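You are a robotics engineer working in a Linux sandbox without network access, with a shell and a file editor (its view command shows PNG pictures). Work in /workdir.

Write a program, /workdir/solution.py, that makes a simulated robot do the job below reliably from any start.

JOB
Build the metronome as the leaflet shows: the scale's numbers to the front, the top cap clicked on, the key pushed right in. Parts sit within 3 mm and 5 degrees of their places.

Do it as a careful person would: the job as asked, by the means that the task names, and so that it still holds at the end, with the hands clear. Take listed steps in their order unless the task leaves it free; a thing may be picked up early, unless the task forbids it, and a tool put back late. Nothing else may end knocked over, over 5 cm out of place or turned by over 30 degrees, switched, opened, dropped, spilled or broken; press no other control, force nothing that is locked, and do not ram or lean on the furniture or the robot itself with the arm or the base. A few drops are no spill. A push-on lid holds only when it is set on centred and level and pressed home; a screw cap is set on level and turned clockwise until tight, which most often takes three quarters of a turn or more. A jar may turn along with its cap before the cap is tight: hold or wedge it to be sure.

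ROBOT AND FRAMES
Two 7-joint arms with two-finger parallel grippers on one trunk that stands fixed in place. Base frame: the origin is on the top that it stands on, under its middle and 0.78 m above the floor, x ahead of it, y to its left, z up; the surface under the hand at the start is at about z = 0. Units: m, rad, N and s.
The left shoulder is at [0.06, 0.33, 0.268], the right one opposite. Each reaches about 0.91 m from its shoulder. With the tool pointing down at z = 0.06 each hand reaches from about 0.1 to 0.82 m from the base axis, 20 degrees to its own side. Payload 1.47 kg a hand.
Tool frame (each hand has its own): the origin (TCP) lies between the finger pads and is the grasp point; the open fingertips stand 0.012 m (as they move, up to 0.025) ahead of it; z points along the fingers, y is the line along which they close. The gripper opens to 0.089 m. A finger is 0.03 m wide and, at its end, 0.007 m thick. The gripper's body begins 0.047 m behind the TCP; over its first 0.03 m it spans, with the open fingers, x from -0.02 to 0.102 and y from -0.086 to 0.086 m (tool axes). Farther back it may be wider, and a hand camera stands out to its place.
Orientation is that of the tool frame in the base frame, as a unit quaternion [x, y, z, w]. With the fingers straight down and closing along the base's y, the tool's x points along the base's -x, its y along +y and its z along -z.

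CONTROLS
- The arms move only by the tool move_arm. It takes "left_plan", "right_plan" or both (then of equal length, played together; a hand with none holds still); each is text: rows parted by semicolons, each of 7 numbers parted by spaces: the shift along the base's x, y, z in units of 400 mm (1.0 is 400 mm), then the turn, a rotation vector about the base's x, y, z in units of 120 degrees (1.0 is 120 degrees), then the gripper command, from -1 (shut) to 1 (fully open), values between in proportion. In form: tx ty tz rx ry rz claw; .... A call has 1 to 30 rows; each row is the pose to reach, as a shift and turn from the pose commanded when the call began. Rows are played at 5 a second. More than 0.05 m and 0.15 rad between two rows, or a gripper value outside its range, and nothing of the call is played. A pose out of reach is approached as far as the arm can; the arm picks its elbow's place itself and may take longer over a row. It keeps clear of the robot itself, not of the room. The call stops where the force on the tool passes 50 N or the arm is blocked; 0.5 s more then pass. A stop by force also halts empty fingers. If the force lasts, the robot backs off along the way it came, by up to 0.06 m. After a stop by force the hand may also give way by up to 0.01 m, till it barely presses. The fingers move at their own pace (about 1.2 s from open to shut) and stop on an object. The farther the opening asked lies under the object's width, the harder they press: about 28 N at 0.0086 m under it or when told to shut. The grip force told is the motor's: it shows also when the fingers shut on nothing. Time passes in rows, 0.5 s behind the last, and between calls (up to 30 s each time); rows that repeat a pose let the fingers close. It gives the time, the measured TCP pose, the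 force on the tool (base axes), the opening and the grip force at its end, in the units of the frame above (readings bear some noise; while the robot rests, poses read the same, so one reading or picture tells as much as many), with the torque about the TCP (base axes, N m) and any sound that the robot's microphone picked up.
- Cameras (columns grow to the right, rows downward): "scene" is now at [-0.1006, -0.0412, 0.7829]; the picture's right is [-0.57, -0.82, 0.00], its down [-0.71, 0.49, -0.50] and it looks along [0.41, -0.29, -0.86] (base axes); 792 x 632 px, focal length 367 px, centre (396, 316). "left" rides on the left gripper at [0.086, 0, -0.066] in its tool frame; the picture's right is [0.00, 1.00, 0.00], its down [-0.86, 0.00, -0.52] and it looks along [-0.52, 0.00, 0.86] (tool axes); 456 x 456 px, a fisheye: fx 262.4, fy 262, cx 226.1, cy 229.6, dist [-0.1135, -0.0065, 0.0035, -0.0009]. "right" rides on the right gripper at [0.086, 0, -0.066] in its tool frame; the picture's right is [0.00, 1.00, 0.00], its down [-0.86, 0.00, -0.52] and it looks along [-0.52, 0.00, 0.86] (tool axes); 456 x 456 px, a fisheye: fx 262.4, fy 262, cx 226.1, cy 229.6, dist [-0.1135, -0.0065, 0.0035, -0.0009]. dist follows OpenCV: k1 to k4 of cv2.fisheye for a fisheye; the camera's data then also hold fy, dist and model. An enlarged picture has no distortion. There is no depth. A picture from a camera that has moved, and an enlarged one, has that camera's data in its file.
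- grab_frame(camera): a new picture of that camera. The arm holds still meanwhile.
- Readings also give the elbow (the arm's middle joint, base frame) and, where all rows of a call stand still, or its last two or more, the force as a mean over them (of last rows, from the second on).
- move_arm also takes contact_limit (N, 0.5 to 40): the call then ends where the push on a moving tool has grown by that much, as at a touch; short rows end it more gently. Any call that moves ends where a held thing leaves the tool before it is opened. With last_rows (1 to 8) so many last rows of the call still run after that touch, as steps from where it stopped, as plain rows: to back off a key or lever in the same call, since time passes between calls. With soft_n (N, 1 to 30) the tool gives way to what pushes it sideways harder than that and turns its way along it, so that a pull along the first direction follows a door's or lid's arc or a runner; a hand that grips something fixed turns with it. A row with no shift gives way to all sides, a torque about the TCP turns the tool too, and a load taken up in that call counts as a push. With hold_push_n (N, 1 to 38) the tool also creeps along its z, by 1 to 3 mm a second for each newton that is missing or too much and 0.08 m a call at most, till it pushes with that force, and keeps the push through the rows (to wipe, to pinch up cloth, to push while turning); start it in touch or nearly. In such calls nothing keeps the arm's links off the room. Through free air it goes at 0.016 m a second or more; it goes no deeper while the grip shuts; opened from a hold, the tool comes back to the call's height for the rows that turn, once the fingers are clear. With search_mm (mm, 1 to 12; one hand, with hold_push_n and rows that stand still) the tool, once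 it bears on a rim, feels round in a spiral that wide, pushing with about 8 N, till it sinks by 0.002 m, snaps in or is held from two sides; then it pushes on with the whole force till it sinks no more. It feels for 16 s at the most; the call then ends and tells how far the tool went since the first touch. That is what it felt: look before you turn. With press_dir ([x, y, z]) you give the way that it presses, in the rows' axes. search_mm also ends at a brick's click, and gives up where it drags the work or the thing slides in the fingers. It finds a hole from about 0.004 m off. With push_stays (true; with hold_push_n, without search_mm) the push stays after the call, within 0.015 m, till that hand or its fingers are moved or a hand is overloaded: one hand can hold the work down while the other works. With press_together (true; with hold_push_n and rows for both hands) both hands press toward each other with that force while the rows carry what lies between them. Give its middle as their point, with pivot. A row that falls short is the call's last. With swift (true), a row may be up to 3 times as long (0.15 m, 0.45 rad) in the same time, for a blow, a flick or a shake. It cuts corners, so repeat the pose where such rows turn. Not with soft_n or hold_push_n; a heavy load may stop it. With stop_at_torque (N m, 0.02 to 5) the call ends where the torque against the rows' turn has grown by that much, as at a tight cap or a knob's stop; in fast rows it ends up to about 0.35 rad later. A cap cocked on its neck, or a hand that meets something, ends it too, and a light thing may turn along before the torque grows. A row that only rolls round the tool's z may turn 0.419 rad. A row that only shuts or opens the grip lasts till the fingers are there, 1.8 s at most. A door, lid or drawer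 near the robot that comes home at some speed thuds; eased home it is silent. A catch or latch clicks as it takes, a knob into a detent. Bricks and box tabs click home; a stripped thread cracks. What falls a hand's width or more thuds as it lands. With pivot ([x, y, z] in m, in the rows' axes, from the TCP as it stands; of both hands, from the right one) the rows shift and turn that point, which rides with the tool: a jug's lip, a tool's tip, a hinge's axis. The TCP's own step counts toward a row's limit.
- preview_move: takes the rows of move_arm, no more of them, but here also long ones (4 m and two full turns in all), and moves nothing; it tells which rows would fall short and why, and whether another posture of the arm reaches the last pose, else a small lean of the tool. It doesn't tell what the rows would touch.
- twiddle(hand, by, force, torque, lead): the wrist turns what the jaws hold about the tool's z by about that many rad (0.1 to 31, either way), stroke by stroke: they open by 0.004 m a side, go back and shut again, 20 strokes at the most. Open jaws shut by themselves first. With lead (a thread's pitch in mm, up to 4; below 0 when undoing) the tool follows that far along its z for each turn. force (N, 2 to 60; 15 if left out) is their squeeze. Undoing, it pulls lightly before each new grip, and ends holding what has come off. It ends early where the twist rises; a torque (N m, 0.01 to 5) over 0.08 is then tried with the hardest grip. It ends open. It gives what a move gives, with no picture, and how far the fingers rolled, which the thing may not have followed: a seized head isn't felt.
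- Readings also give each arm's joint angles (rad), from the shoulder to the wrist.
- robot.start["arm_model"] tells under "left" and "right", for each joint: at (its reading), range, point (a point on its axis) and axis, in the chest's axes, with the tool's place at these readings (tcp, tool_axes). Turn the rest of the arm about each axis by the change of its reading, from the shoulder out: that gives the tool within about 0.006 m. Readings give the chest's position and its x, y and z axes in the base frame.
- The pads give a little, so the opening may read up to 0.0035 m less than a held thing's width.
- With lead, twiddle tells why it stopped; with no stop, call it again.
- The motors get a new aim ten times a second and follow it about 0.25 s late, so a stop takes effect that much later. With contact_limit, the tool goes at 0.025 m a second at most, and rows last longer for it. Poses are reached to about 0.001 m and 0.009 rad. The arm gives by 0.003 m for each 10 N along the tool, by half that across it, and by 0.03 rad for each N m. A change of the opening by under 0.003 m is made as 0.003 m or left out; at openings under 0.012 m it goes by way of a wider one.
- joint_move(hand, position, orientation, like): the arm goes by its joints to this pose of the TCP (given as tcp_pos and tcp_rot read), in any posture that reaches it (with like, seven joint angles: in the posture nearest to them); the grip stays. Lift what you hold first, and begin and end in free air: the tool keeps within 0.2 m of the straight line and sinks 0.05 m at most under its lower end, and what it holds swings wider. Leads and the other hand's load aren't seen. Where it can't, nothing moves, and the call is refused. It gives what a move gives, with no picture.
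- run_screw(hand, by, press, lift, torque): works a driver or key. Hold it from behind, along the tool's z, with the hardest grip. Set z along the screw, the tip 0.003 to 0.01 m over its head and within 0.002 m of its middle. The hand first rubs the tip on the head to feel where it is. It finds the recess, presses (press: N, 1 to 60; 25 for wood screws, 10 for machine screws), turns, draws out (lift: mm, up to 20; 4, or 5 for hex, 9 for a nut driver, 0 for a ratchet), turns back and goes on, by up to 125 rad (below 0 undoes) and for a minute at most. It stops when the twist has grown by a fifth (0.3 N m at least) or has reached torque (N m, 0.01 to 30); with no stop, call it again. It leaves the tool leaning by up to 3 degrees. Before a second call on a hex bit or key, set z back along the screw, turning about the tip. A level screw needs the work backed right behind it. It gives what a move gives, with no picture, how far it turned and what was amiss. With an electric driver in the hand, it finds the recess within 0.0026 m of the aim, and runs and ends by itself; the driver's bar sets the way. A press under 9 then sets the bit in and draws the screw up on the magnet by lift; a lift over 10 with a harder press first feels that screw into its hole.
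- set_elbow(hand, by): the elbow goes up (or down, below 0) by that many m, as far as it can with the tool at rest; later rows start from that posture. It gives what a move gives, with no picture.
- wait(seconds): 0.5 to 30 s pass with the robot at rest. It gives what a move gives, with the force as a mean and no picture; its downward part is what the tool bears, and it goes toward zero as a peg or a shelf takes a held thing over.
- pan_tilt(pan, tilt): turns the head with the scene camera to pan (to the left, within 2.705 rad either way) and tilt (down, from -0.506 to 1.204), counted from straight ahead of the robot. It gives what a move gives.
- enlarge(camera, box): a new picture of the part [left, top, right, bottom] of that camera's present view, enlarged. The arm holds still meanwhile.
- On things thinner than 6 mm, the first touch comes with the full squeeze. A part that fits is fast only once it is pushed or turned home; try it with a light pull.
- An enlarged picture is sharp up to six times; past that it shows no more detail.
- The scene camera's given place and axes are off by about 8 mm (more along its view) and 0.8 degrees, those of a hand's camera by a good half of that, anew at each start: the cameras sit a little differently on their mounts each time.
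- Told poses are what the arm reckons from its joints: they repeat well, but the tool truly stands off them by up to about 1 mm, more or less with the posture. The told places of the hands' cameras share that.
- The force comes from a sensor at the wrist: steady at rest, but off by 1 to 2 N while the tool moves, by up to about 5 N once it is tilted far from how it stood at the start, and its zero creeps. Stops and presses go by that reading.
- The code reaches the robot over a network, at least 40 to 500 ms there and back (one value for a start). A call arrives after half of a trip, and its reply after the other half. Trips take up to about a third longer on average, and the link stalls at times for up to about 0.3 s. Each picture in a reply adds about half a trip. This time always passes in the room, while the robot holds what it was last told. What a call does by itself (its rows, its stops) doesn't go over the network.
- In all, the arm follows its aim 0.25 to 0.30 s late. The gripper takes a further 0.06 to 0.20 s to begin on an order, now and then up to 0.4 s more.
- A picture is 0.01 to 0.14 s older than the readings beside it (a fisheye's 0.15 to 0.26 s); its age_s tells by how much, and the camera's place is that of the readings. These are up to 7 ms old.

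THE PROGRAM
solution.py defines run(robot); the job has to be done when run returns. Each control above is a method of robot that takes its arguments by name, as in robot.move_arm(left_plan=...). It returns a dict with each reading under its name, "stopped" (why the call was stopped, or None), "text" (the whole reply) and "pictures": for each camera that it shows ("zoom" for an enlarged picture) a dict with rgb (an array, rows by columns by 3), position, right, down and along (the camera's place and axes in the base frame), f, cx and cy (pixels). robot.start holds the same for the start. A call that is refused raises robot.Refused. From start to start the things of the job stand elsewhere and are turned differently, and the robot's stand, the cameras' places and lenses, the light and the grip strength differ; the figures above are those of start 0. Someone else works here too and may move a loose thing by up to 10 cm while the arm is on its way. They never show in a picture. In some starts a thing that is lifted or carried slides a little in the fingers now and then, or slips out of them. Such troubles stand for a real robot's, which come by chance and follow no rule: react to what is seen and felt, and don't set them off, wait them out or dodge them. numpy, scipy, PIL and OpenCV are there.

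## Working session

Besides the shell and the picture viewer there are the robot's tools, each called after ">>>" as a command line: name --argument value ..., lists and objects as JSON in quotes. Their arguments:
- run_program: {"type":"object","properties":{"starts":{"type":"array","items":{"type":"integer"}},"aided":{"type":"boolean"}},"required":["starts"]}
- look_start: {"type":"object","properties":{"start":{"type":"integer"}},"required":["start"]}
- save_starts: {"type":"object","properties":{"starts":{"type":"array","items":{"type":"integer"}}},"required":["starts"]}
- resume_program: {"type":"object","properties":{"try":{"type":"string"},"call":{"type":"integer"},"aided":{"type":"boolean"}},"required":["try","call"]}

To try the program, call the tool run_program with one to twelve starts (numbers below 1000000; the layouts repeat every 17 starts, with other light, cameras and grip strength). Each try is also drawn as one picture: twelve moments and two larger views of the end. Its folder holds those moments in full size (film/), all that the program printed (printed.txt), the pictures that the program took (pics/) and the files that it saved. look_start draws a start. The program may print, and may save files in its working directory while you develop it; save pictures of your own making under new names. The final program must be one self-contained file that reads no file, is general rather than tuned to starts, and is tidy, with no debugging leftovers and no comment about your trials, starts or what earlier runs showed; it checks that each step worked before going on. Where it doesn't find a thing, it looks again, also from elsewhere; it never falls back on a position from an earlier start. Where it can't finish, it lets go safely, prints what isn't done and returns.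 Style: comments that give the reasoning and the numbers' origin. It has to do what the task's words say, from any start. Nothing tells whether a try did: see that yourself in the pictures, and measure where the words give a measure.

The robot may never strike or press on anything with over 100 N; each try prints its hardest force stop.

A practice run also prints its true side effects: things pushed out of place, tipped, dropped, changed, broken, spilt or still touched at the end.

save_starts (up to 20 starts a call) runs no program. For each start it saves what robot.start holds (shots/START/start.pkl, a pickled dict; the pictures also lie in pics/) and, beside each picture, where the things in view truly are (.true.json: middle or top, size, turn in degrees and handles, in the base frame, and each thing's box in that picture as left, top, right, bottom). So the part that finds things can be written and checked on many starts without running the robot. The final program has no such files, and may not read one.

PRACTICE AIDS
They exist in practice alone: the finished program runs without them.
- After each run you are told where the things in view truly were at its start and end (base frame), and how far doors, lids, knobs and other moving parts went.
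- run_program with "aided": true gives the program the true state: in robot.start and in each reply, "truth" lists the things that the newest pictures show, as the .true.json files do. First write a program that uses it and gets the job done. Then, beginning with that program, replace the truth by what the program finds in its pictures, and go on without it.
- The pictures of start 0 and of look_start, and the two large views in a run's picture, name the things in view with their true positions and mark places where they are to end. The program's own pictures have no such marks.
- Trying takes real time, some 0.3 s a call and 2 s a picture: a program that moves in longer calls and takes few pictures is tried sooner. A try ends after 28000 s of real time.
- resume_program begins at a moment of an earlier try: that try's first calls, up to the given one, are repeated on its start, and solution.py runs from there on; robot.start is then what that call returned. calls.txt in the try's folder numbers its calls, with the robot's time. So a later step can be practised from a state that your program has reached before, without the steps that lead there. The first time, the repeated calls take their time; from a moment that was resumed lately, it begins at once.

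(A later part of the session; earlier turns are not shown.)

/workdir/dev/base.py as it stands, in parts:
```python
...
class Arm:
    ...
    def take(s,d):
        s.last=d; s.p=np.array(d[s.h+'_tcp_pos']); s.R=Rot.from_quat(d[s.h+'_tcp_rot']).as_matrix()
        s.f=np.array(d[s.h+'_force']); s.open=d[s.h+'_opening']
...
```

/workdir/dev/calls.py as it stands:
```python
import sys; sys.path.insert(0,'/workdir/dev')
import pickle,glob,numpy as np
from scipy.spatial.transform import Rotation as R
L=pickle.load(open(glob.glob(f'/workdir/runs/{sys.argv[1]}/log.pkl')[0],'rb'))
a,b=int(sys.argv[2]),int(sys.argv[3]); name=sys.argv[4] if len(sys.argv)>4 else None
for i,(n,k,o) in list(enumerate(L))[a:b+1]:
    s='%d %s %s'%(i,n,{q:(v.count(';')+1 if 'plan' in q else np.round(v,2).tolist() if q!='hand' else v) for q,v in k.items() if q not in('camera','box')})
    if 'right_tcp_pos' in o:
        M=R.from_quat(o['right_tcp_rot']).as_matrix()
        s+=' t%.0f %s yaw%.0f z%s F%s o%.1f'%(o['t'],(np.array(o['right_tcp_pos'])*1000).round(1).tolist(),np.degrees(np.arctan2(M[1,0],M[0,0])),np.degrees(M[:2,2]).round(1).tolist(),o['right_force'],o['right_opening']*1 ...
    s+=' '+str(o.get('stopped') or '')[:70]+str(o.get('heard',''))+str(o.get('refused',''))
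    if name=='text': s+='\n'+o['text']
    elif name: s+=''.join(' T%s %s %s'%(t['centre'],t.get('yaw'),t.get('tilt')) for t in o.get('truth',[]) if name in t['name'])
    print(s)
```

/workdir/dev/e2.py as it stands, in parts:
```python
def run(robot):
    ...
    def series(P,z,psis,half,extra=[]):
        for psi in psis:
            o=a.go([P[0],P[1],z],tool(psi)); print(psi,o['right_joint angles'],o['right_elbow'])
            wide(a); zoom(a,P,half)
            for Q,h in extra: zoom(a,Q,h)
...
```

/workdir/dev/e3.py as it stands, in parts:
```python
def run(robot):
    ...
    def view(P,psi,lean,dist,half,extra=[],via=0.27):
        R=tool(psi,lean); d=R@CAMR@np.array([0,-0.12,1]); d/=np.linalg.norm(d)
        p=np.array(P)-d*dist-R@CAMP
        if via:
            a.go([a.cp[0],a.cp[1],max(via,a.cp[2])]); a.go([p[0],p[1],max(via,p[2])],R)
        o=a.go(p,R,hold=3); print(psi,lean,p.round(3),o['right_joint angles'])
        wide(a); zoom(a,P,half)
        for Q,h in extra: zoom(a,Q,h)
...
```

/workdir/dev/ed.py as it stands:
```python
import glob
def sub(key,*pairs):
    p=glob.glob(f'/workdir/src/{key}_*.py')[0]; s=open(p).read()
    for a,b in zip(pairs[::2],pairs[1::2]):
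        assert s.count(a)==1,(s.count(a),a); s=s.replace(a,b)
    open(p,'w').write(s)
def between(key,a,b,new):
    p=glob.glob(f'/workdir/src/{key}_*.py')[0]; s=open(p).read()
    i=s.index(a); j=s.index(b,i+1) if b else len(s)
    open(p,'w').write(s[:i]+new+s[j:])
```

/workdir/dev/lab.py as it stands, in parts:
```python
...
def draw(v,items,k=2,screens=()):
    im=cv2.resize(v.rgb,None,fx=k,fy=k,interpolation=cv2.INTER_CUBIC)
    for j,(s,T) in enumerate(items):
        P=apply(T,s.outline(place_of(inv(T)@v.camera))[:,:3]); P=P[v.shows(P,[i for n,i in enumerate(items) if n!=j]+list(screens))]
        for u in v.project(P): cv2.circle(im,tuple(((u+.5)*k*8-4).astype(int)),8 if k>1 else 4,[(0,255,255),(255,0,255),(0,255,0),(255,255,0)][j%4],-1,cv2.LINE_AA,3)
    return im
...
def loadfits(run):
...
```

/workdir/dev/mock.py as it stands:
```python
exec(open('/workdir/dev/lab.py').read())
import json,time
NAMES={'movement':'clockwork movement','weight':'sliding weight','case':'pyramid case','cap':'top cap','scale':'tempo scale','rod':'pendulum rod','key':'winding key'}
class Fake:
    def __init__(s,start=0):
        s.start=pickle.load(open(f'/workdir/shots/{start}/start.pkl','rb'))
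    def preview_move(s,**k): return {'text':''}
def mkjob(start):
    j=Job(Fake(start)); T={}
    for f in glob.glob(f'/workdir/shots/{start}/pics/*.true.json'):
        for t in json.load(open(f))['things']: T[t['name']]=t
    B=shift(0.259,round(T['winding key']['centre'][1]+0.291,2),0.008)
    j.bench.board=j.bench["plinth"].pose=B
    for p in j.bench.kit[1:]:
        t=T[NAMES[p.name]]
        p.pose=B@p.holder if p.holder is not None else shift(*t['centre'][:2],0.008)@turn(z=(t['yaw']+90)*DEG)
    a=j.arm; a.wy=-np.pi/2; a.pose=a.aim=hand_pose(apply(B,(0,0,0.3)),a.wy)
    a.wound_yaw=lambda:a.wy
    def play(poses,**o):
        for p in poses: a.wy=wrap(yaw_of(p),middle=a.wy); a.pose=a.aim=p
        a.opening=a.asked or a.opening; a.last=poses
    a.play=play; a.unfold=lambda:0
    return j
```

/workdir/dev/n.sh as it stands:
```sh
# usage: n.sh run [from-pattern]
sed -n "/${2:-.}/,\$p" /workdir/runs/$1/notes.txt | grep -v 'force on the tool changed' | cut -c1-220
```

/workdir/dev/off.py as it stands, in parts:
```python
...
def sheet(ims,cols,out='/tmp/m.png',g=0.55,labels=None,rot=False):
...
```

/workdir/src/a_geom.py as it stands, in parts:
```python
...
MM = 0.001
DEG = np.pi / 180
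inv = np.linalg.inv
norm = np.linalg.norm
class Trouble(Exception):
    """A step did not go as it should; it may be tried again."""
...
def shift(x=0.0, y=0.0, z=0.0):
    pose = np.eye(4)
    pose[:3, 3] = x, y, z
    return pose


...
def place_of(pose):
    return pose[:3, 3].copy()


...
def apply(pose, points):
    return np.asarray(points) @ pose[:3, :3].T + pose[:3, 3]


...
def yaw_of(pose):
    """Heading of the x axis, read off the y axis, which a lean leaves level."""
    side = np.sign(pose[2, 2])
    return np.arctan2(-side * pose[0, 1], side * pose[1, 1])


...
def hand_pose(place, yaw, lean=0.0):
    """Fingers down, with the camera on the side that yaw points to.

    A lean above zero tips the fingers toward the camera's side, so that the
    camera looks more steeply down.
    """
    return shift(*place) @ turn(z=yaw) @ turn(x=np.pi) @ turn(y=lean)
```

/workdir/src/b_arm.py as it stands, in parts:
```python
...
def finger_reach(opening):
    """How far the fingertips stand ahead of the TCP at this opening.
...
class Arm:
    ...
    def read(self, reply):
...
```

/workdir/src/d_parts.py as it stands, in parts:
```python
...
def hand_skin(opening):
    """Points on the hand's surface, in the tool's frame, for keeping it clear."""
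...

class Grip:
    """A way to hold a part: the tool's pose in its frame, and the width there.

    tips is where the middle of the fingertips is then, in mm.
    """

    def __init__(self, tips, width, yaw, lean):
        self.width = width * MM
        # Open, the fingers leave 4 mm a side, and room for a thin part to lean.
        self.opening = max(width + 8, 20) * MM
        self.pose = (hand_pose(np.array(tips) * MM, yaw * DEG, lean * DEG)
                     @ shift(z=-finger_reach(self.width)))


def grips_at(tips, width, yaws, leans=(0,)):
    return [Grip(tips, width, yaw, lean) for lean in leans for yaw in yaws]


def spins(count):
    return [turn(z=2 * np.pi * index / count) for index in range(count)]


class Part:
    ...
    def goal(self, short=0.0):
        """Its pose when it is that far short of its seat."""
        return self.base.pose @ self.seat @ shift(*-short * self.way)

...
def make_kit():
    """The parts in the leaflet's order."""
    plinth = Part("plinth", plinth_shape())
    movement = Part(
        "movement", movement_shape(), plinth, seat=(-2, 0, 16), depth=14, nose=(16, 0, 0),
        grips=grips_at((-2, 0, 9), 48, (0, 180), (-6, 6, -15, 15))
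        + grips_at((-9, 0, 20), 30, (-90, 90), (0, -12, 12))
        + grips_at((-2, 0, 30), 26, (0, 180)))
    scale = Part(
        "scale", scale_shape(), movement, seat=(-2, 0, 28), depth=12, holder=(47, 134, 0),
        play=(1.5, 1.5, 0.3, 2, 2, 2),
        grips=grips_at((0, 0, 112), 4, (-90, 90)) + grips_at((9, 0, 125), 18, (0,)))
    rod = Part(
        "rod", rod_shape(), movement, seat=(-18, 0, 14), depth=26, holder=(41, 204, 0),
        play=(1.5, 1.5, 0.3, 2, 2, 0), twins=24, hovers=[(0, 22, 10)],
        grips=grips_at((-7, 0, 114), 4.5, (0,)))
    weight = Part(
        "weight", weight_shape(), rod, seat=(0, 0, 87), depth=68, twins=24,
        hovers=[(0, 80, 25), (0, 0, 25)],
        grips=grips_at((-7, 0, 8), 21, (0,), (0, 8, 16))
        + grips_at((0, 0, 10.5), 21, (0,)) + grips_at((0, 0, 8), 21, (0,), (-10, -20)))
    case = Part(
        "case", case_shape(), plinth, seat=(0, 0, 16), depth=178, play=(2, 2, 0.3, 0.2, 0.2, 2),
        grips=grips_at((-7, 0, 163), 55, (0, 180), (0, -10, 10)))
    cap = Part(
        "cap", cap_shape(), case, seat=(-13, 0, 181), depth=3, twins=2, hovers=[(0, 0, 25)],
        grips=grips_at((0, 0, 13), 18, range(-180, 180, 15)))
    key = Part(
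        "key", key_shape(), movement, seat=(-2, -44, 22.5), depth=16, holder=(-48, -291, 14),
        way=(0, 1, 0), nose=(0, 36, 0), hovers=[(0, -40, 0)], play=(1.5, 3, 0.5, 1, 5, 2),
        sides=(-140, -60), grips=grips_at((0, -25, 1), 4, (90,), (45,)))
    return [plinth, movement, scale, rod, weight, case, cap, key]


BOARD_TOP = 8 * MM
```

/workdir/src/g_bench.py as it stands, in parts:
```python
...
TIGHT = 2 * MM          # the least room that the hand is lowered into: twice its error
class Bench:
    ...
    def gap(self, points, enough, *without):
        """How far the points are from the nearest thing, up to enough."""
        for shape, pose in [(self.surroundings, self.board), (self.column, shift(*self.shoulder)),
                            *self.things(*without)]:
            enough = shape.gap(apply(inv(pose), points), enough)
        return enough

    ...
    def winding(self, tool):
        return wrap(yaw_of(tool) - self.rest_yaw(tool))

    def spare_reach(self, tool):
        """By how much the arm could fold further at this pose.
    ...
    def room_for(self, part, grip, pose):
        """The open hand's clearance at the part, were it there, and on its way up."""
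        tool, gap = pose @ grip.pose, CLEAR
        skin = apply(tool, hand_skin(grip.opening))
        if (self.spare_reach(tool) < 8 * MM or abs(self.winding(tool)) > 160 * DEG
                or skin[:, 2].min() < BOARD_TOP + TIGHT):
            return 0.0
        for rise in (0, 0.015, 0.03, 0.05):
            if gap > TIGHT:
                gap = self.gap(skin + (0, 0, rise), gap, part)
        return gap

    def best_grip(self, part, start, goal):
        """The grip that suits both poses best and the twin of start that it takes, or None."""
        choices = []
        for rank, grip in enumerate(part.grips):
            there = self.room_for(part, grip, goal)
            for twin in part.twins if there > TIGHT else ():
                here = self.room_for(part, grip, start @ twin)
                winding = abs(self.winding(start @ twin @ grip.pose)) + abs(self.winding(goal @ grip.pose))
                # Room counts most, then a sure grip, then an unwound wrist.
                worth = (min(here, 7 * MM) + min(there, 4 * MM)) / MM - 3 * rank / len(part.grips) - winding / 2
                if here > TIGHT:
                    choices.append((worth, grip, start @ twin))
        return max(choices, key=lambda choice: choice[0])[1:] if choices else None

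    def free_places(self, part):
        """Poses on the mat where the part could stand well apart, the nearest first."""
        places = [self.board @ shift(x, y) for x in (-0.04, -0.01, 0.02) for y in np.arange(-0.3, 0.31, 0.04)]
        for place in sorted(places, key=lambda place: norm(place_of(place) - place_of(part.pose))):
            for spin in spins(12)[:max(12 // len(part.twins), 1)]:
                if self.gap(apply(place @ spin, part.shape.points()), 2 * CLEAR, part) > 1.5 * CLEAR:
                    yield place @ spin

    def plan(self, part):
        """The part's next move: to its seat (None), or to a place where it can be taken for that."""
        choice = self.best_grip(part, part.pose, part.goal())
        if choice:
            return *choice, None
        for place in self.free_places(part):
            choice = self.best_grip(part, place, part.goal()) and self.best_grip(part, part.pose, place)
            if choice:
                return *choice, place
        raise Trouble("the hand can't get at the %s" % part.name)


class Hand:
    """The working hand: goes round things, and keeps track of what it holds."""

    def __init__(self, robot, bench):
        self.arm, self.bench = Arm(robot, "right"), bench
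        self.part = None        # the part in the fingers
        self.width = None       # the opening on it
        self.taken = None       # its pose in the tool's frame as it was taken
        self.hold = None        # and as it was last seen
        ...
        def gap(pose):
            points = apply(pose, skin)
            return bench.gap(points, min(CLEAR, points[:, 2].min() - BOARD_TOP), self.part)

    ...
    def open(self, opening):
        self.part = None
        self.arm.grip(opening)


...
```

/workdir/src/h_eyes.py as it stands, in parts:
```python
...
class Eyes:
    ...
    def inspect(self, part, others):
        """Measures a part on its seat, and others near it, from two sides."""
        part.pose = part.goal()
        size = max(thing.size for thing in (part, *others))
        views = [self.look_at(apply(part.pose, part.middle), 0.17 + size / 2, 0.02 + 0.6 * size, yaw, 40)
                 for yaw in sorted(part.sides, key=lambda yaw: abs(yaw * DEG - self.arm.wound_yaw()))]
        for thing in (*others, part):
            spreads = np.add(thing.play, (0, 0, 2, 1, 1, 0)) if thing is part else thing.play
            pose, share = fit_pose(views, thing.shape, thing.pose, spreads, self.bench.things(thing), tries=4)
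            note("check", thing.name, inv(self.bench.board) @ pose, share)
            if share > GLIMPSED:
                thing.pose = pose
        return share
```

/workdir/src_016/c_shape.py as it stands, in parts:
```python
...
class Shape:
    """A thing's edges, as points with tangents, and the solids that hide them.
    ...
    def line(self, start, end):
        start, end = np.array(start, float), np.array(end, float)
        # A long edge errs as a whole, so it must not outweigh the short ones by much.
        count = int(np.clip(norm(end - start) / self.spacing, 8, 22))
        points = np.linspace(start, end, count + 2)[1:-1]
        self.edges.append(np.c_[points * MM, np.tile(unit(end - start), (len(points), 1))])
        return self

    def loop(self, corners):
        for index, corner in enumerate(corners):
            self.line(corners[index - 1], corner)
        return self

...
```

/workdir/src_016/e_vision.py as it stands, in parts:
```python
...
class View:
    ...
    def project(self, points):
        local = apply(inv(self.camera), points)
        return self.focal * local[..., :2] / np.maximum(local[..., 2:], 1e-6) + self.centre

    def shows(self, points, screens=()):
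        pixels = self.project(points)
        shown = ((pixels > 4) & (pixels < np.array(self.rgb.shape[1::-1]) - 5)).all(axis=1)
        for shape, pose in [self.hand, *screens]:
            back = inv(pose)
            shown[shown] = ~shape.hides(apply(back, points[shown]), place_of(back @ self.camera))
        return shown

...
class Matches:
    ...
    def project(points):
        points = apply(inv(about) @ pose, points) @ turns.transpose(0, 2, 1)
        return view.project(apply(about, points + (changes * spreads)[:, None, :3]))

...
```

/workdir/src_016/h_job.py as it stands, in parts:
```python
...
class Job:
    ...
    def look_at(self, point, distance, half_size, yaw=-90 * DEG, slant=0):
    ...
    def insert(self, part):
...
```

```bash
cd /workdir && cat > /tmp/a.py <<'E'
exec(open('/workdir/dev/mock.py').read())
def why(j,p,g,pose):
    b=j.bench; tool=pose@g.pose; skin=apply(tool,hand_skin(g.opening)); r={}
    r['reach']=b.spare_reach(tool)/MM-6; r['wind']=162-abs(b.winding(tool))/DEG; r['mat']=(skin[:,2].min()-BOARD_TOP)/MM
    for n,(s,T) in [('sur',(b.surroundings,b.board)),('col',(b.column,shift(*b.shoulder))),('fit',(b.fittings,b.board))]+[(q.name,(q.shape,q.pose)) for q in b.kit if q is not p]:
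        r[n]=min(s.gap(apply(inv(T),skin+(0,0,z)),.02) for z in(0,.015,.03,.05))/MM
    return ','.join('%s%.0f'%(k,v) for k,v in r.items() if v<4) or 'ok'
if __name__=='__main__':
  for s in (11,1,2,3):
    j=mkjob(s); p=j.bench['movement']; print(s,[why(j,p,g,p.goal()) for g in p.grips])
    p=j.bench['case']; print(s,[why(j,p,g,p.goal()) for g in p.grips])
  for s,n in ((9,'movement'),(16,'movement'),(10,'movement'),(2,'cap'),(1,'case')):
    j=mkjob(s); p=j.bench[n]; print(s,n,[why(j,p,g,p.pose) for g in p.grips])
  j=mkjob(7); p=j.bench['weight']
  for g in p.grips[0:4:3]: print([(round(yaw_of(p.pose@t)/DEG),why(j,p,g,p.pose@t)) for t in p.twins])
E
python /tmp/a.py
```

```text
11 ['ok', 'reach-32,wind-2', 'reach-32', 'wind-2', 'sur-8', 'reach-70,wind-2', 'reach-70', 'wind-3', 'reach-7,case-11', 'reach-7', 'reach-21,case-31', 'ok', 'ok', 'reach-21', 'reach3', 'reach3,wind-2']
11 ['ok', 'wind-2', 'ok', 'wind-2', 'ok', 'wind-2']
1 ['ok', 'reach-44,wind-13,col1', 'reach-44', 'wind-13', 'sur-8', 'reach-86,wind-13,col-13', 'reach-86,col-0', 'wind-13', 'reach-17', 'reach-17', 'reach-16', 'reach-4', 'reach-4', 'reach-16', 'reach-7', 'reach-7,wind-13']
1 ['ok', 'wind-13', 'ok', 'wind-13,col-8', 'ok', 'wind-13']
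2 ['ok', 'reach-43,wind-11,col2', 'reach-43', 'wind-11', 'sur-8', 'reach-85,wind-11,col-11', 'reach-85,col1', 'wind-11', 'reach-16', 'reach-16', 'reach-0,case-4', 'reach-18', 'reach-18', 'reach-0', 'reach-6', 'reach-6,wind-11']
2 ['ok', 'wind-11', 'ok', 'wind-11,col-7', 'ok', 'wind-11']
3 ['ok', 'reach-28,wind0', 'reach-28', 'wind-0', 'sur-8', 'reach-65,wind0', 'reach-65', 'wind-1', 'reach-3,case-5', 'reach-3', 'case-18', 'reach-20', 'reach-20', 'ok', 'ok', 'wind-0']
3 ['ok', 'wind0', 'ok', 'wind0', 'ok', 'wind-0']
9 movement ['fit1,scale-1', 'fit-0,scale-2', 'fit-0,scale-2', 'fit1,scale-1', 'reach-4,fit3,scale2', 'fit-0,scale-2', 'fit-0,scale-2', 'reach-4,fit3,scale2', 'wind4,scale-1', 'scale-1', 'reach-25', 'sur-6,scale-1', 'wind3,scale-2', 'reach-25,scale-2', 'scale-2', 'scale-2']
16 movement ['sur-3,scale-2', 'reach-30,wind-4,scale1', 'reach-30', 'wind-4,scale-2', 'sur-20,scale-2', 'reach-67,wind-4', 'reach-67,scale-1', 'wind-4,scale-2', 'reach-7,scale-0', 'reach-7,scale-0', 'reach-19,scale1', 'scale-1', 'scale-1', 'reach-19,scale1', 'reach2', 'reach2,wind-4,scale-0']
10 movement ['scale-2', 'reach-23', 'reach-23,scale-2', 'ok', 'scale-2', 'reach-53', 'reach-53', 'scale-2', 'reach-4', 'reach-4', 'reach-32', 'ok', 'ok', 'reach-32', 'scale-1', 'ok']
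2 cap ['sur-3', 'sur-7', 'sur-7', 'sur-7', 'sur-7', 'sur-7', 'sur-7', 'sur-16', 'sur-33', 'sur-39', 'sur-39', 'sur-39', 'sur-39', 'sur-35', 'sur-20', 'sur-7', 'sur-7', 'sur-7', 'sur-7', 'wind-4,sur-7', 'wind-17,sur-7', 'wind-2,sur-2', 'sur-2', 'sur-2']
1 case ['wind-5', 'ok', 'wind-5,col3', 'ok', 'wind-5', 'ok']
[(-83, 'sur-8,fit2,scale-1'), (-68, 'sur-7,fit-0,scale-2'), (-53, 'sur-8,fit-4,scale-1'), (-38, 'sur-20,fit-8,scale-1'), (-23, 'sur-27,fit-6,scale-2'), (-8, 'sur-29,fit-2,scale-1'), (7, 'sur-29,fit-2,scale-1'), (22, 'sur-27,fit-2,plinth3,scale-2'), (37, 'sur-21,fit-2,plinth2,scale-2'), (52, 'sur-9,fit-1,plinth3,scale-2'), (67, 'sur-7,scale1'), (82, 'sur-8,scale0'), (97, 'sur-9,scale-1'), (112, 'sur-11,scale-1'), (127, 'sur-9,plinth3,scale-1'), (142, 'sur-5,fit1,plinth2,scale-0'), (157, 'sur1,fit-2,plinth3,scale-1'), (172, 'fit-2,scale-1'), (-173, 'wind-6,fit-2,scale-1'), (-158, 'wind-16,sur1,fit-2,scale-2'), (-143, 'wind-1,sur-5,fit-4,scale-2'), (-128, 'sur-9,fit-8,scale-1'), (-113, 'sur-11,fit-6,scale-1'), (-98, 'sur-10,fit-2,scale-1')]
[(-83, 'sur-7,scale-0'), (-68, 'sur-7,fit3,scale-1'), (-53, 'sur-10,fit-0,scale-1'), (-38, 'sur-23,fit-4,scale0'), (-23, 'sur-31,fit-4,scale-1'), (-8, 'sur-33,fit-1,scale-1'), (7, 'sur-33,fit-0,scale-1'), (22, 'sur-31,fit-2,scale-2'), (37, 'sur-24,fit-4,scale-2'), (52, 'sur-11,fit-3,scale-1'), (67, 'sur-7,fit-0,scale-1'), (82, 'sur-7,scale0'), (97, 'sur-7,scale-1,rod1'), (112, 'sur-7,fit3,scale-1'), (127, 'sur-4,fit-0,scale-1'), (142, 'sur1,fit-4,scale0'), (157, 'fit-4,scale-1'), (172, 'fit-1,scale-1'), (-173, 'wind-5,fit-0,scale-1'), (-158, 'wind-16,fit-2,scale-2'), (-143, 'wind-1,sur1,fit-4,scale-2'), (-128, 'sur-4,fit-3,scale-1'), (-113, 'sur-7,fit-0,scale-1'), (-98, 'sur-7,scale-2')]
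```

```bash
cd /workdir && python - <<'E'
import pickle,numpy as np,re
L=pickle.load(open('runs/016_start1/log.pkl','rb'))
for i in (130,133,136,138):
    o=L[i][2]; print(o['right_tcp_pos'],o['right_joint angles'],o['right_elbow'],re.findall('allow.*',o['text']))
import sys; sys.path.insert(0,'dev')
from ed import *
between('d','class Grip:','def spins','''class Grip:
    """A way to hold a part: the tool's pose in its frame, and the width there.

    The fingertips reach to the point tips, with their middle aside of it by
    slide along the tool's x. Lengths in mm, angles in degrees.
    """

    def __init__(self, tips, width, yaw, lean, slide):
        self.width = width * MM
        # Open, the fingers leave 4 mm a side, and room for a thin part to lean.
        self.opening = max(width + 8, 20) * MM
        self.pose = (hand_pose(np.array(tips) * MM, yaw * DEG, lean * DEG)
                     @ shift(x=slide * MM, z=-finger_reach(self.width)))


def grips_at(tips, width, yaws, leans=(0,), slides=(0,)):
    return [Grip(tips, width, yaw, lean, slide) for lean in leans for slide in slides for yaw in yaws]


''')
sub('d','''(-6, 6, -15, 15))
        + grips_at((-9, 0, 20), 30, (-90, 90), (0, -12, 12))
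        + grips_at((-2, 0, 30), 26, (0, 180)))''','''(-6, 6, -15, 15, -25, 25))
        + grips_at((-9, 0, 20), 30, (-90, 90), (0, -6, -12, 12))
        + grips_at((-2, 0, 31), 26, (0, 180), (0, -6, 6), (0, -7, 7))
        + grips_at((0, 0, 6), 52, (-90, 90), (0, -6, -12, 12), (0, -9, 9)))''',
'grips_at((9, 0, 125), 18, (0,))','grips_at((0, 0, 125), 18, (0,), slides=(9,))',
'grips_at((-7, 0, 114), 4.5, (0,))','grips_at((0, 0, 114), 4.5, (0,), slides=(-7,))',
'''grips_at((-7, 0, 8), 21, (0,), (0, 8, 16))
        + grips_at((0, 0, 10.5), 21, (0,)) + grips_at((0, 0, 8), 21, (0,), (-10, -20)))''',
'''grips_at((0, 0, 8), 21, (0,), (0, 8, 16), (-7,))
        + grips_at((0, 0, 10), 21, (0,), (0, -15, 15, -30, 30), (0, -7, 7)))''',
'grips_at((0, 0, 13), 18, range(-180, 180, 15))','grips_at((0, 0, 13), 18, range(-180, 180, 15))\n        + grips_at((0, 0, 17), 18, range(-180, 180, 15), (-20, 20))')
between('g','    def best_grip','    def free_places','''    def takes(self, part, pose, grips):
        """Yields the ways to take the part at pose: their worth, the grip and the twin pose."""
        for grip in grips:
            for twin in part.twins:
                room = self.room_for(part, grip, pose @ twin)
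                if room > TIGHT:
                    # Room counts most, then a sure grip, then an unwound wrist.
                    yield (min(room, 6 * MM) / MM - np.log1p(part.grips.index(grip))
                           - abs(self.winding(pose @ twin @ grip.pose)) / 2, grip, pose @ twin)

    def grips_for(self, part, pose):
        return [grip for grip in part.grips if self.room_for(part, grip, pose) > TIGHT]

''')
between('g','        choice = self.best_grip(part, part.pose, part.goal())','class Hand','''        takes = sorted(self.takes(part, part.pose, part.grips), key=lambda take: -take[0])
        for_seat = self.grips_for(part, part.goal())
        for _, grip, pose in takes:
            if grip in for_seat:
                return grip, pose, None
        for place in self.free_places(part) if takes else ():
            if any(worth > 4 for worth, _, _ in self.takes(part, place, for_seat)):
                for _, grip, pose in takes[:3]:
                    if self.room_for(part, grip, place) > 2 * TIGHT:
                        return grip, pose, place
        raise Trouble("the hand can't get at the %s" % part.name)


''')
sub('g','spins(12)[:max(12 // len(part.twins), 1)]','spins(12)','160 * DEG','168 * DEG')
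sub('h','''        size = max(thing.size for thing in (part, *others))
        views = [self.look_at(apply(part.pose, part.middle), 0.17 + size / 2,''','''        size = max(thing.size for thing in (part, *others))
        views = [self.look_at(apply(part.pose, part.middle), 0.19 + size / 2,''')
sub('d','sides=(-140, -60)','sides=(-130, -70)')
E
(OMP_NUM_THREADS=1 timeout 550 python dev/plan.py 0 1 2 3 4 5 6 7 8 & OMP_NUM_THREADS=1 timeout 550 python dev/plan.py 9 10 11 12 13 14 15 16; wait) | sed 's/sca:0(10)ac72.10 | rod:0(10)ac66.10//'
```

```text
[0.2008, -0.4763, 0.2323] [0.586, -1.628, -0.689, 2.674, -0.768, 1.984, -2.002] [-0.1671, -0.521, 0.2919] ["allow a turn about the tool's z of: [6.283, -1.396]"]
[0.2012, -0.4773, 0.1932] [0.538, -1.71, -0.794, 2.772, -0.873, 1.965, -2.016] [-0.174, -0.513, 0.264] ["allow a turn about the tool's z of: [6.283, -1.222]"]
[0.2011, -0.4772, 0.2051] [0.553, -1.686, -0.759, 2.744, -0.838, 1.97, -2.012] [-0.1729, -0.5159, 0.272] ["allow a turn about the tool's z of: [6.283, -1.222]"]
[0.2522, -0.3107, 0.3974] [-0.119, -0.913, 0.093, 2.243, 0.084, 1.81, -0.031] [-0.138, -0.3022, 0.488] ["allow a turn about the tool's z of: [5.061, -5.236]"]
0 19s mov:0(10)ac70/40 |  | wei:0(10)ac210/11c210/6 | cas:0(10)ac204/20 | cap:2(8)ac232/23 | key:0(9)ac53/10
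9 21s mov:39(2)aR0(6)ac112/18 |  | wei:0(10)ac210/14c210/6 | cas:0(10)ac203/18 | cap:2(10)ac232/23 | key:0(9)ac53/10
1 19s mov:0(10)ac70/26 |  | wei:0(10)ac210/11c210/6 | cas:0(10)ac204/28 | cap:2(10)ac232/23 | key:0(9)ac53/10
10 22s mov:55(10)ac112/17 |  | wei:0(10)ac210/14c210/6 | cas:0(10)ac203/34 | cap:2(10)ac232/22 | key:0(9)ac53/10
2 18s mov:0(10)ac70/45 |  | wei:6(9)ac209/11c209/6 | cas:0(10)ac204/19 | cap:26(9)ac232/23 | key:0(9)ac53/10
11 17s mov:3(10)ac41/12 |  | wei:0(10)ac210/12c210/6 | cas:0(10)ac204/22 | cap:2(10)ac232/23 | key:0(9)ac53/10
3 20s mov:19(10)ac99/38 |  | wei:0(10)ac210/14c210/6 | cas:0(10)ac203/17 | cap:0(10)ac232/23 | key:0(9)ac53/10
12 23s mov:1(10)aR0(8)ac112/20 |  | wei:0(10)ac210/14c210/6 | cas:0(10)ac203/18 | cap:52(8)ac232/22 | key:0(9)ac53/10
4 20s mov:0(10)ac100/26 |  | wei:0(10)ac210/12c210/6 | cas:0(10)ac203/18 | cap:2(10)ac232/23 | key:0(9)ac53/10
13 20s mov:0(10)ac70/51 |  | wei:0(9)ac209/10c209/6 | cas:0(10)ac203/18 | cap:2(10)ac232/23 | key:0(9)ac53/10
5 16s mov:19(10)ac100/34 |  | wei:6(10)ac209/11c209/6 | cas:1(10)ac203/25 | cap:0(9)ac232/23 | key:0(9)ac53/10
14 21s mov:12(6)aR0(6)ac112/18 |  | wei:0(10)ac210/11c210/6 | cas:0(10)ac204/35 | cap:2(7)ac225/35 | key:0(9)ac53/10
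6 20s mov:12(5)aR0(6)ac112/18 |  | wei:0(6)ac210/15c210/6 | cas:0(10)ac203/18 | cap:2(10)ac232/24 | key:0(9)ac53/10
15 17s mov:30(7)ac70/38 |  | wei:0(10)ac209/11c209/6 | cas:0(10)ac204/35 | cap:2(10)ac232/23 | key:0(9)ac53/10
7 19s mov:3(10)aR0(6)ac112/18 |  | wei: !!the hand can't get at the weig | cas:0(10)ac204/35 | cap:2(10)ac232/23 | key:0(9)ac53/10
16 15s mov:28(5)ac40/9 |  | wei:0(3)ac210/14c210/6 | cas:0(10)ac204/23 | cap:1(10)ac232/23 | key:0(9)ac53/10
8 23s mov:1(10)aR0(10)ac111/29 |  | wei:0(10)ac209/14c209/6 | cas:0(10)ac204/17 | cap:2(10)ac232/23 | key:0(9)ac53/10
```

```bash
cd /workdir && python - <<'E'
import sys; sys.path.insert(0,'dev')
from ed import *
sub('g','''        if (self.spare_reach(tool) < 8 * MM or abs(self.winding(tool)) > 168 * DEG
                or skin[:, 2].min() < BOARD_TOP + TIGHT):''','''        if self.spare_reach(tool) < 8 * MM or skin[:, 2].min() < BOARD_TOP + TIGHT:''')
__name__='x'
exec(open('/tmp/a.py').read())
j=mkjob(7); p=j.bench['weight']
for q in j.bench.kit[1:4]: q.pose=q.goal()
for gi in (3,4,5,6,9): print(gi,[(round(yaw_of(p.pose@t)/DEG),why(j,p,p.grips[gi],p.pose@t)) for t in p.twins if abs(yaw_of(p.pose@t))>1])
E
```

```text
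3 [(-83, 'sur-7'), (-68, 'sur-8,fit3'), (67, 'sur-8,fit-0'), (82, 'sur-8'), (97, 'sur-7'), (112, 'sur-8,fit3'), (127, 'sur-5,fit-0'), (142, 'sur1,fit-4'), (157, 'fit-4'), (172, 'fit-1'), (-173, 'wind-5,fit-0'), (-158, 'wind-16,fit-2'), (-143, 'wind-1,sur1,fit-4'), (-128, 'sur-4,fit-3,scale-0'), (-113, 'sur-8,fit-0,scale-1'), (-98, 'sur-8')]
4 [(-83, 'sur-7,fit2'), (-68, 'sur-6,fit-0'), (67, 'sur-5'), (82, 'sur-7'), (97, 'sur-8'), (112, 'sur-10'), (127, 'sur-8,plinth3'), (142, 'sur-5,fit1,plinth2'), (157, 'sur1,fit-1,plinth3'), (172, 'fit-0'), (-173, 'wind-6,fit-0'), (-158, 'wind-16,sur1,fit-2'), (-143, 'wind-1,sur-5,fit-4'), (-128, 'sur-8,fit-8'), (-113, 'sur-10,fit-6'), (-98, 'sur-8,fit-2')]
5 [(-83, 'sur-8'), (-68, 'sur-10'), (67, 'sur-10,fit-6'), (82, 'sur-8,fit-2'), (97, 'sur-7,fit2'), (112, 'sur-6,fit-0'), (127, 'sur-1,fit-4'), (142, 'fit-8'), (157, 'fit-6'), (172, 'fit-2'), (-173, 'wind-5,fit-0'), (-158, 'wind-16,fit-1,plinth3'), (-143, 'wind-1,fit0,plinth2'), (-128, 'sur-1,fit0,plinth3,scale-1'), (-113, 'sur-5,scale-1'), (-98, 'sur-7')]
6 [(-83, 'sur-12,scale2'), (-68, 'sur-15,fit3'), (67, 'sur-17,fit-2'), (82, 'sur-13,fit2'), (97, 'sur-7'), (112, 'sur-2,fit1'), (127, 'sur3,fit-1'), (142, 'fit-5'), (157, 'fit-4'), (172, 'fit-4'), (-173, 'reach-2,wind-5,fit-3'), (-158, 'reach-6,wind-16,fit-2,scale4'), (-143, 'reach-4,wind-1,fit-4'), (-128, 'reach3,sur3,fit-3,movement-2,scale-2,rod-1'), (-113, 'sur-2,fit0,movement-2,scale-2'), (-98, 'sur-6')]
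9 [(-83, 'sur-7'), (-68, 'sur-2,fit1'), (67, 'sur-2,fit0'), (82, 'sur-6'), (97, 'sur-12,scale2'), (112, 'sur-15,fit3'), (127, 'sur-16,fit0'), (142, 'sur-16,fit-4'), (157, 'sur-14,fit-3'), (172, 'sur-15,fit-1'), (-173, 'wind-6,sur-15,fit-1'), (-158, 'wind-16,sur-14,fit-3'), (-143, 'wind-1,sur-16,fit-5'), (-128, 'sur-16,fit-4'), (-113, 'sur-15,fit-2'), (-98, 'sur-13,fit2')]
```

>>> run_program --starts '[1]' --aided true

```text
start 1: the program ran to its end; ended at 172 s after 87 calls; force stops 0; side effects: none; picture: runs/017_start1/film.png
truly, at the start (base frame, m): clockwork movement middle [0.219, -0.02, 0.028], turned -85.0 degrees; tempo scale middle [0.309, -0.175, 0.083], turned -90.0 degrees; pendulum rod middle [0.302, -0.103, 0.086], turned -90.0 degrees; sliding weight middle [0.214, -0.165, 0.016], turned 12.0 degrees; pyramid case middle [0.196, -0.472, 0.1], turned 40.0 degrees; winding key middle [0.211, -0.601, 0.022], turned -90.0 degrees; top cap middle [0.296, -0.595, 0.022], turned -90.0 degrees; mug middle [0.588, -0.119, 0.588], turned -95.0 degrees; silver bangle middle [0.28, -0.82, 0.006], turned 0.0 degrees; desk calculator middle [0.594, -0.287, 0.549], turned 3.0 degrees; bench lamp middle [0.501, 0.01, 0.228], turned -90.0 degrees; ultrasonic cleaner start button middle [0.407, -0.72, 0.048], slid to -0.0 (shut 0.0, open 0.003); running medal middle [0.36, -0.83, 0.003], turned 0.0 degrees; denim patch middle [0.263, -0.996, 0.001], its own corners [[0.198, -1.065, 0.001], [0.326, -1.058, 0.005], [0.325, -0.931, 0.001], [0.197, -0.937, 0.001]], 100% lying open; leaflet middle [0.45, -0.31, 0.154], turned -90.0 degrees
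truly, at the end (base frame, m): clockwork movement middle [0.258, -0.309, 0.044], turned -90.0 degrees; tempo scale middle [0.25, -0.31, 0.127], turned -90.0 degrees; pendulum rod middle [0.302, -0.103, 0.086], turned -90.0 degrees; sliding weight middle [0.214, -0.165, 0.016], turned 12.0 degrees; pyramid case middle [0.196, -0.472, 0.1], turned 40.0 degrees; winding key middle [0.211, -0.601, 0.022], turned -90.0 degrees; top cap middle [0.296, -0.595, 0.022], turned -90.0 degrees; ultrasonic cleaner lid middle [0.497, -0.66, 0.124], turned to -0.0 degrees (shut 0.0, open 100.0); ultrasonic cleaner start button middle [0.407, -0.72, 0.048], slid to -0.0 (shut 0.0, open 0.003); silver bangle middle [0.28, -0.82, 0.006], turned 0.0 degrees; ultrasonic cleaner middle [0.478, -0.66, 0.06], turned -90.0 degrees; running medal middle [0.36, -0.83, 0.003], turned 0.0 degrees
truly, parts that move: ultrasonic cleaner start button slides from 0 (shut) to 3 (open) mm: -0 at the start, -0 to -0 on the way, -0 at the end; ultrasonic cleaner lid turns from 0 (shut) to 100 (open) degrees: -0 at the start, -0 to -0 on the way, -0 at the end; bench lamp switch slides from 0 (shut) to 2 (open) mm: -0 at the start, -0 to -0 on the way, -0 at the end
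the hand can't get at the rod
Traceback (most recent call last):
  File "solution.py", line 1318, in build
    self.fit_part(part)
    ~~~~~~~~~~~~~^^^^^^
  File "solution.py", line 1289, in fit_part
    grip, part.pose, place = bench.plan(part)
                             ~~~~~~~~~~^^^^^^
  File "solution.py", line 897, in plan
    raise Trouble("the hand can't get at the %s" % part.name)
<run_path>.Trouble: the hand can't get at the rod

During handling of the above exception, another exception occurred:

Traceback (most recent call last):
  File "solution.py", line 1356, in run
    try: _run(r)
         ~~~~^^^
  File "solution.py", line 1334, in run
    Job(robot).build()
    ~~~~~~~~~~~~~~~~^^
  File "solution.py", line 1328, in build
    self.eyes.find([part])
    ~~~~~~~~~~~~~~^^^^^^^^
  File "solution.py", line 1129, in find
    raise Trouble("the %s is not to be seen" % part.name)
<run_path>.Trouble: the rod is not to be seen
```

```bash
cd /workdir && sh dev/n.sh 017_start1 | head -50; python dev/calls.py 017_start1 52 70 scale | cut -c1-230
```

```text
16 board [259.2 -310.2 8.0 0.0 0.0 -0.0] miss 0.42 [62.8 70.0 69.4 68.1 64.8 73.4]
18 find case [-63.6 -162.0 -0.1 -0.1 0.1 130.3] 0.72
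18 find movement [-56.1 -274.6 0.0 0.0 0.0 178.8] 0.31
18 find cap [37.3 -285.7 0.1 -0.0 0.0 178.8] 0.63
18 find weight [-40.7 -260.6 0.0 -0.0 -0.0 0.1] 0.43
20 find movement [-40.2 289.5 -0.1 0.0 -0.1 5.4] 0.65
20 find weight [-45.6 145.0 -0.1 -0.0 -0.0 -0.3] 0.75
20 == movement 0 False
22 see movement [-0.4 0.2 -0.0 0.1 -0.1 -0.2] 0.79
25 see movement [-0.1 0.0 0.3 -0.0 0.0 0.1] 0.74
26 opening 48.00 force [-0.1 0.2 0.2]
28 held movement [-0.1 -0.4 0.4 0.0 0.2 -0.1] 0.75
31 held movement [-0.5 -0.4 0.3 0.0 1.1 -0.1] 0.73
31 base plinth [-0.8 -0.0 -0.0 0.0 -0.0 -0.1] 0.58
33 left 0.68 force [-0.2 0.0 0.0] at [0.1 0.4 0.7 0.0 -0.1 0.2]
36 press 0.2:5 0.2:7 0.4:2 force [-0.6 -0.2 2.0]
43 check plinth [-0.1 0.2 0.1 0.0 0.1 -0.0] 0.67
43 check movement [-1.5 0.3 17.2 0.0 -0.1 -0.3] 0.67
43 off movement [0.6 0.1 1.1 -0.0 -0.1 -0.3]
43 == scale 0 False
46 see scale [-0.1 0.1 -0.0 -0.8 1.8 0.6] 0.82
49 see scale [0.3 0.0 -0.0 -0.2 -0.2 -0.1] 0.83
50 opening 3.60 force [-0.2 0.2 -0.3]
52 held scale [-0.3 1.3 0.1 0.4 0.2 -0.1] 0.88
55 held scale [-0.3 1.4 0.1 0.5 0.2 -0.2] 0.91
55 base movement [0.2 -0.1 -0.1 -0.0 0.0 0.2] 0.76
57 left 10.59 force [-0.5 -0.4 0.9] at [0.0 0.1 10.6 -0.1 0.3 0.0]
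58 stop stopped in row 3 (right hand): it sank and bears again, or is held from two sides; the commanded pose is now the measured one
58 search force [0.1 0.1 0.5] at [0.1 1.5 -1.3 -0.6 0.3 0.0]
59 left -1.31 force [-0.1 0.0 0.7]
62 press -1.4:3 -1.5:7 -1.5:3 force [-0.4 0.5 2.9]
69 check movement [-1.4 0.4 17.1 0.0 -0.0 -0.3] 0.59
69 check scale [-3.2 0.8 45.2 0.1 -4.7 -0.4] 0.70
69 off scale [0.2 0.5 0.1 0.1 -4.7 -0.0]
69 TROUBLE the hand can't get at the rod
74 find rod [-41.1 -281.7 0.1 -0.0 -0.1 8.0] 0.33
76 find rod [57.1 68.6 0.0 -0.1 -0.0 0.0] 0.24
79 find rod [31.3 190.3 -0.0 -0.0 -0.0 8.0] 0.28
81 find rod [-36.3 177.5 -0.1 -0.0 -0.0 0.0] 0.32
83 find rod [-144.9 40.7 -0.1 -0.0 -0.0 0.0] 0.18
85 find rod [39.0 -256.6 0.1 -0.0 -0.0 0.0] 0.25
87 find rod [-45.9 -270.3 0.0 0.0 -0.0 0.1] 0.30
52 enlarge {}  T[0.309, -0.174, 0.125] -90.0 2
53 move_arm {'right_plan': 11} t108 [255.8, -310.9, 211.6] yaw-90 z[-0.3, -0.5] F[-0.1, 0.4, -0.5] o3.6  T[0.255, -0.311, 0.15] -90.0 1
54 enlarge {}  T[0.255, -0.311, 0.15] -90.0 1
55 enlarge {}  T[0.255, -0.311, 0.15] -90.0 1
56 move_arm {'right_plan': 2} t109 [255.9, -310.9, 211.7] yaw-90 z[-0.3, -0.5] F[0.1, 0.4, -0.5] o3.6  T[0.255, -0.311, 0.15] -90.0 1
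57 move_arm {'right_plan': 14, 'contact_limit': 3.5} t112 [256.9, -311.0, 200.4] yaw-90 z[-0.4, -0.6] F[-0.4, 0.0, 0.4] o3.6 stopped in row 8 (right hand): the force on the tool changed by as muc T[0.256, -0.311, 0.139] -90.0 1
58 move_arm {'right_plan': 3, 'hold_push_n': 5, 'search_mm': 3, 'press_dir': [0.0, 0.0, -1.0]} t116 [257.0, -308.4, 188.5] yaw-90 z[-0.4, -1.1] F[0.2, 0.5, 0.0] o3.6 stopped in row 3 (right hand): it sank and bears again, or is he
59 move_arm {'right_plan': 3, 'contact_limit': 3.5} t118 [257.2, -308.4, 188.5] yaw-90 z[-0.3, -1.0] F[0.0, 0.4, 0.2] o3.6 stopped in row 3 (right hand): the force on the tool changed by as muc T[0.257, -0.309, 0.127] -90.0 0
60 move_arm {'right_plan': 1} t119 [257.4, -308.4, 188.4] yaw-90 z[-0.4, -1.1] F[-0.4, 0.4, 2.3] o3.6  T[0.257, -0.309, 0.127] -90.0 1
61 move_arm {'right_plan': 1} t119 [258.3, -308.5, 188.3] yaw-90 z[-0.4, -1.1] F[-1.4, -0.2, 6.3] o3.6  T[0.257, -0.309, 0.127] -90.0 1
62 move_arm {'right_plan': 1} t120 [257.5, -309.0, 188.3] yaw-90 z[-0.2, -0.9] F[-0.3, 0.9, 2.4] o3.6  T[0.257, -0.309, 0.127] -90.0 1
63 move_arm {'right_plan': 3} t122 [257.6, -308.9, 187.3] yaw-90 z[-0.2, -0.9] F[0.2, 0.3, -0.1] o19.9  T[0.261, -0.31, 0.127] -90.0 4
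64 move_arm {'right_plan': 6} t124 [257.0, -308.5, 242.1] yaw-90 z[-0.5, -1.1] F[-0.1, 0.6, -0.2] o19.9  T[0.25, -0.31, 0.127] -90.0 5
65 move_arm {'right_plan': 7} t126 [254.6, -309.0, 303.6] yaw-120 z[1.2, 1.5] F[-0.2, 0.3, -0.4] o88.8  T[0.25, -0.31, 0.127] -90.0 5
66 enlarge {}  T[0.25, -0.31, 0.127] -90.0 5
67 move_arm {'right_plan': 20} t131 [257.0, -309.9, 303.7] yaw40 z[-1.3, -1.0] F[-0.2, 0.5, -0.6] o88.8  T[0.25, -0.31, 0.127] -90.0 5
68 move_arm {'right_plan': 12} t134 [257.8, -310.8, 303.9] yaw120 z[0.8, -1.6] F[-0.3, 0.3, -0.4] o88.8  T[0.25, -0.31, 0.127] -90.0 5
69 enlarge {}  T[0.25, -0.31, 0.127] -90.0 5
70 move_arm {'right_plan': 3} t136 [257.8, -310.8, 303.9] yaw120 z[0.8, -1.6] F[-0.3, 0.3, -0.3] o88.8  T[0.25, -0.31, 0.127] -90.0 5
```

```bash
cd /workdir && python - <<'E'
exec(open('/workdir/dev/lab.py').read())
F=loadfits('016_start1'); ims=[]; lab=[]
for f in F:
    if f['name']=='rod':
        for v in f['views']:
            for z in (0,0.155):
                P=apply(f['out'][0],[(0,0,z)])
                if v.shows(P,f['screens'])[0] or (z==0 and 79<v.call<86):
                    u=v.project(P)[0]; s=v.focal/norm(P[0]-place_of(v.camera))*0.012
                    M=np.array([[s/100,0,u[0]-s],[0,s/100,u[1]-s]])
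                    ims.append(cv2.warpAffine(v.rgb,M,(200,200),flags=cv2.WARP_INVERSE_MAP|cv2.INTER_CUBIC)); lab.append('%d z%d'%(v.call,z*1000))
sheet(ims,6,rot=True,g=.7,labels=lab)
E
```

```text
(no output)
```

View /tmp/m.png

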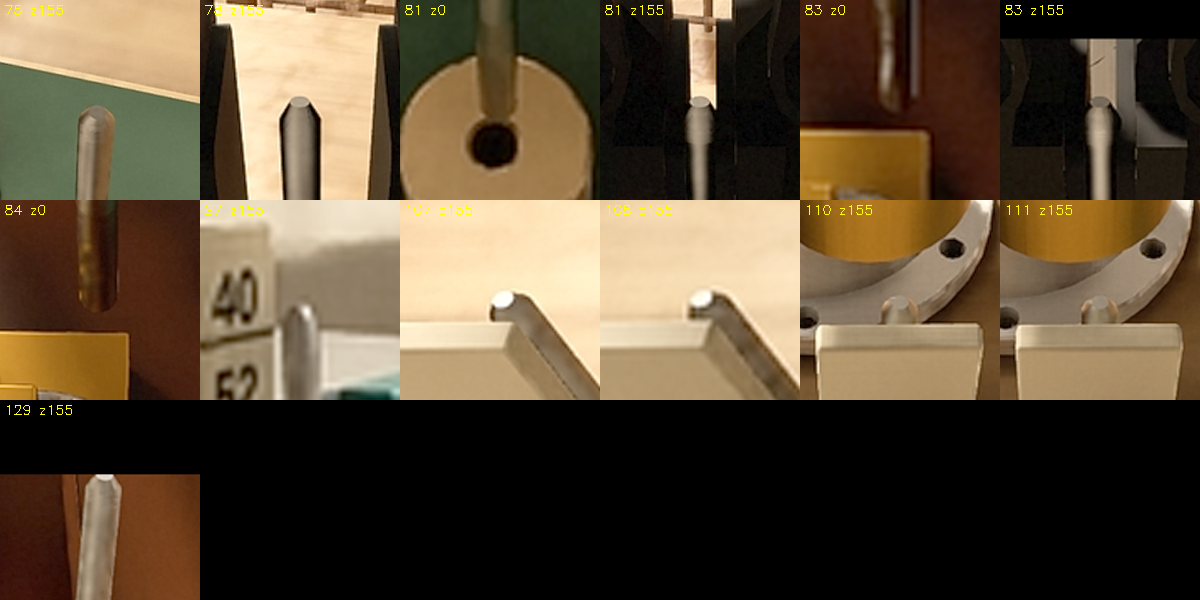

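```bash
cd /workdir && python - <<'E'
exec(open('/workdir/dev/lab.py').read())
F=loadfits('017_start1'); V={v.call:v for f in F for v in f['views']}; print(sorted(V))
B=shift(.2592,-.3102,.008)
s=Shape(6).loop([(90,-215,48),(90,215,48),(280,215,305),(280,-215,305)]).line((90,-215,-8),(90,215,-8))
for y in(-215,215): s.line((90,y,-8),(90,y,48))
cs=[18,20,76,79,81,85]
sheet([draw(V[c],[(s,B)],1) for c in cs],3,rot=True,g=.7,labels=cs)
E
```

```text
[5, 8, 10, 12, 14, 16, 18, 20, 22, 25, 28, 30, 31, 40, 43, 46, 49, 52, 54, 55, 66, 69, 74, 76, 79, 81, 83, 85, 87]
```

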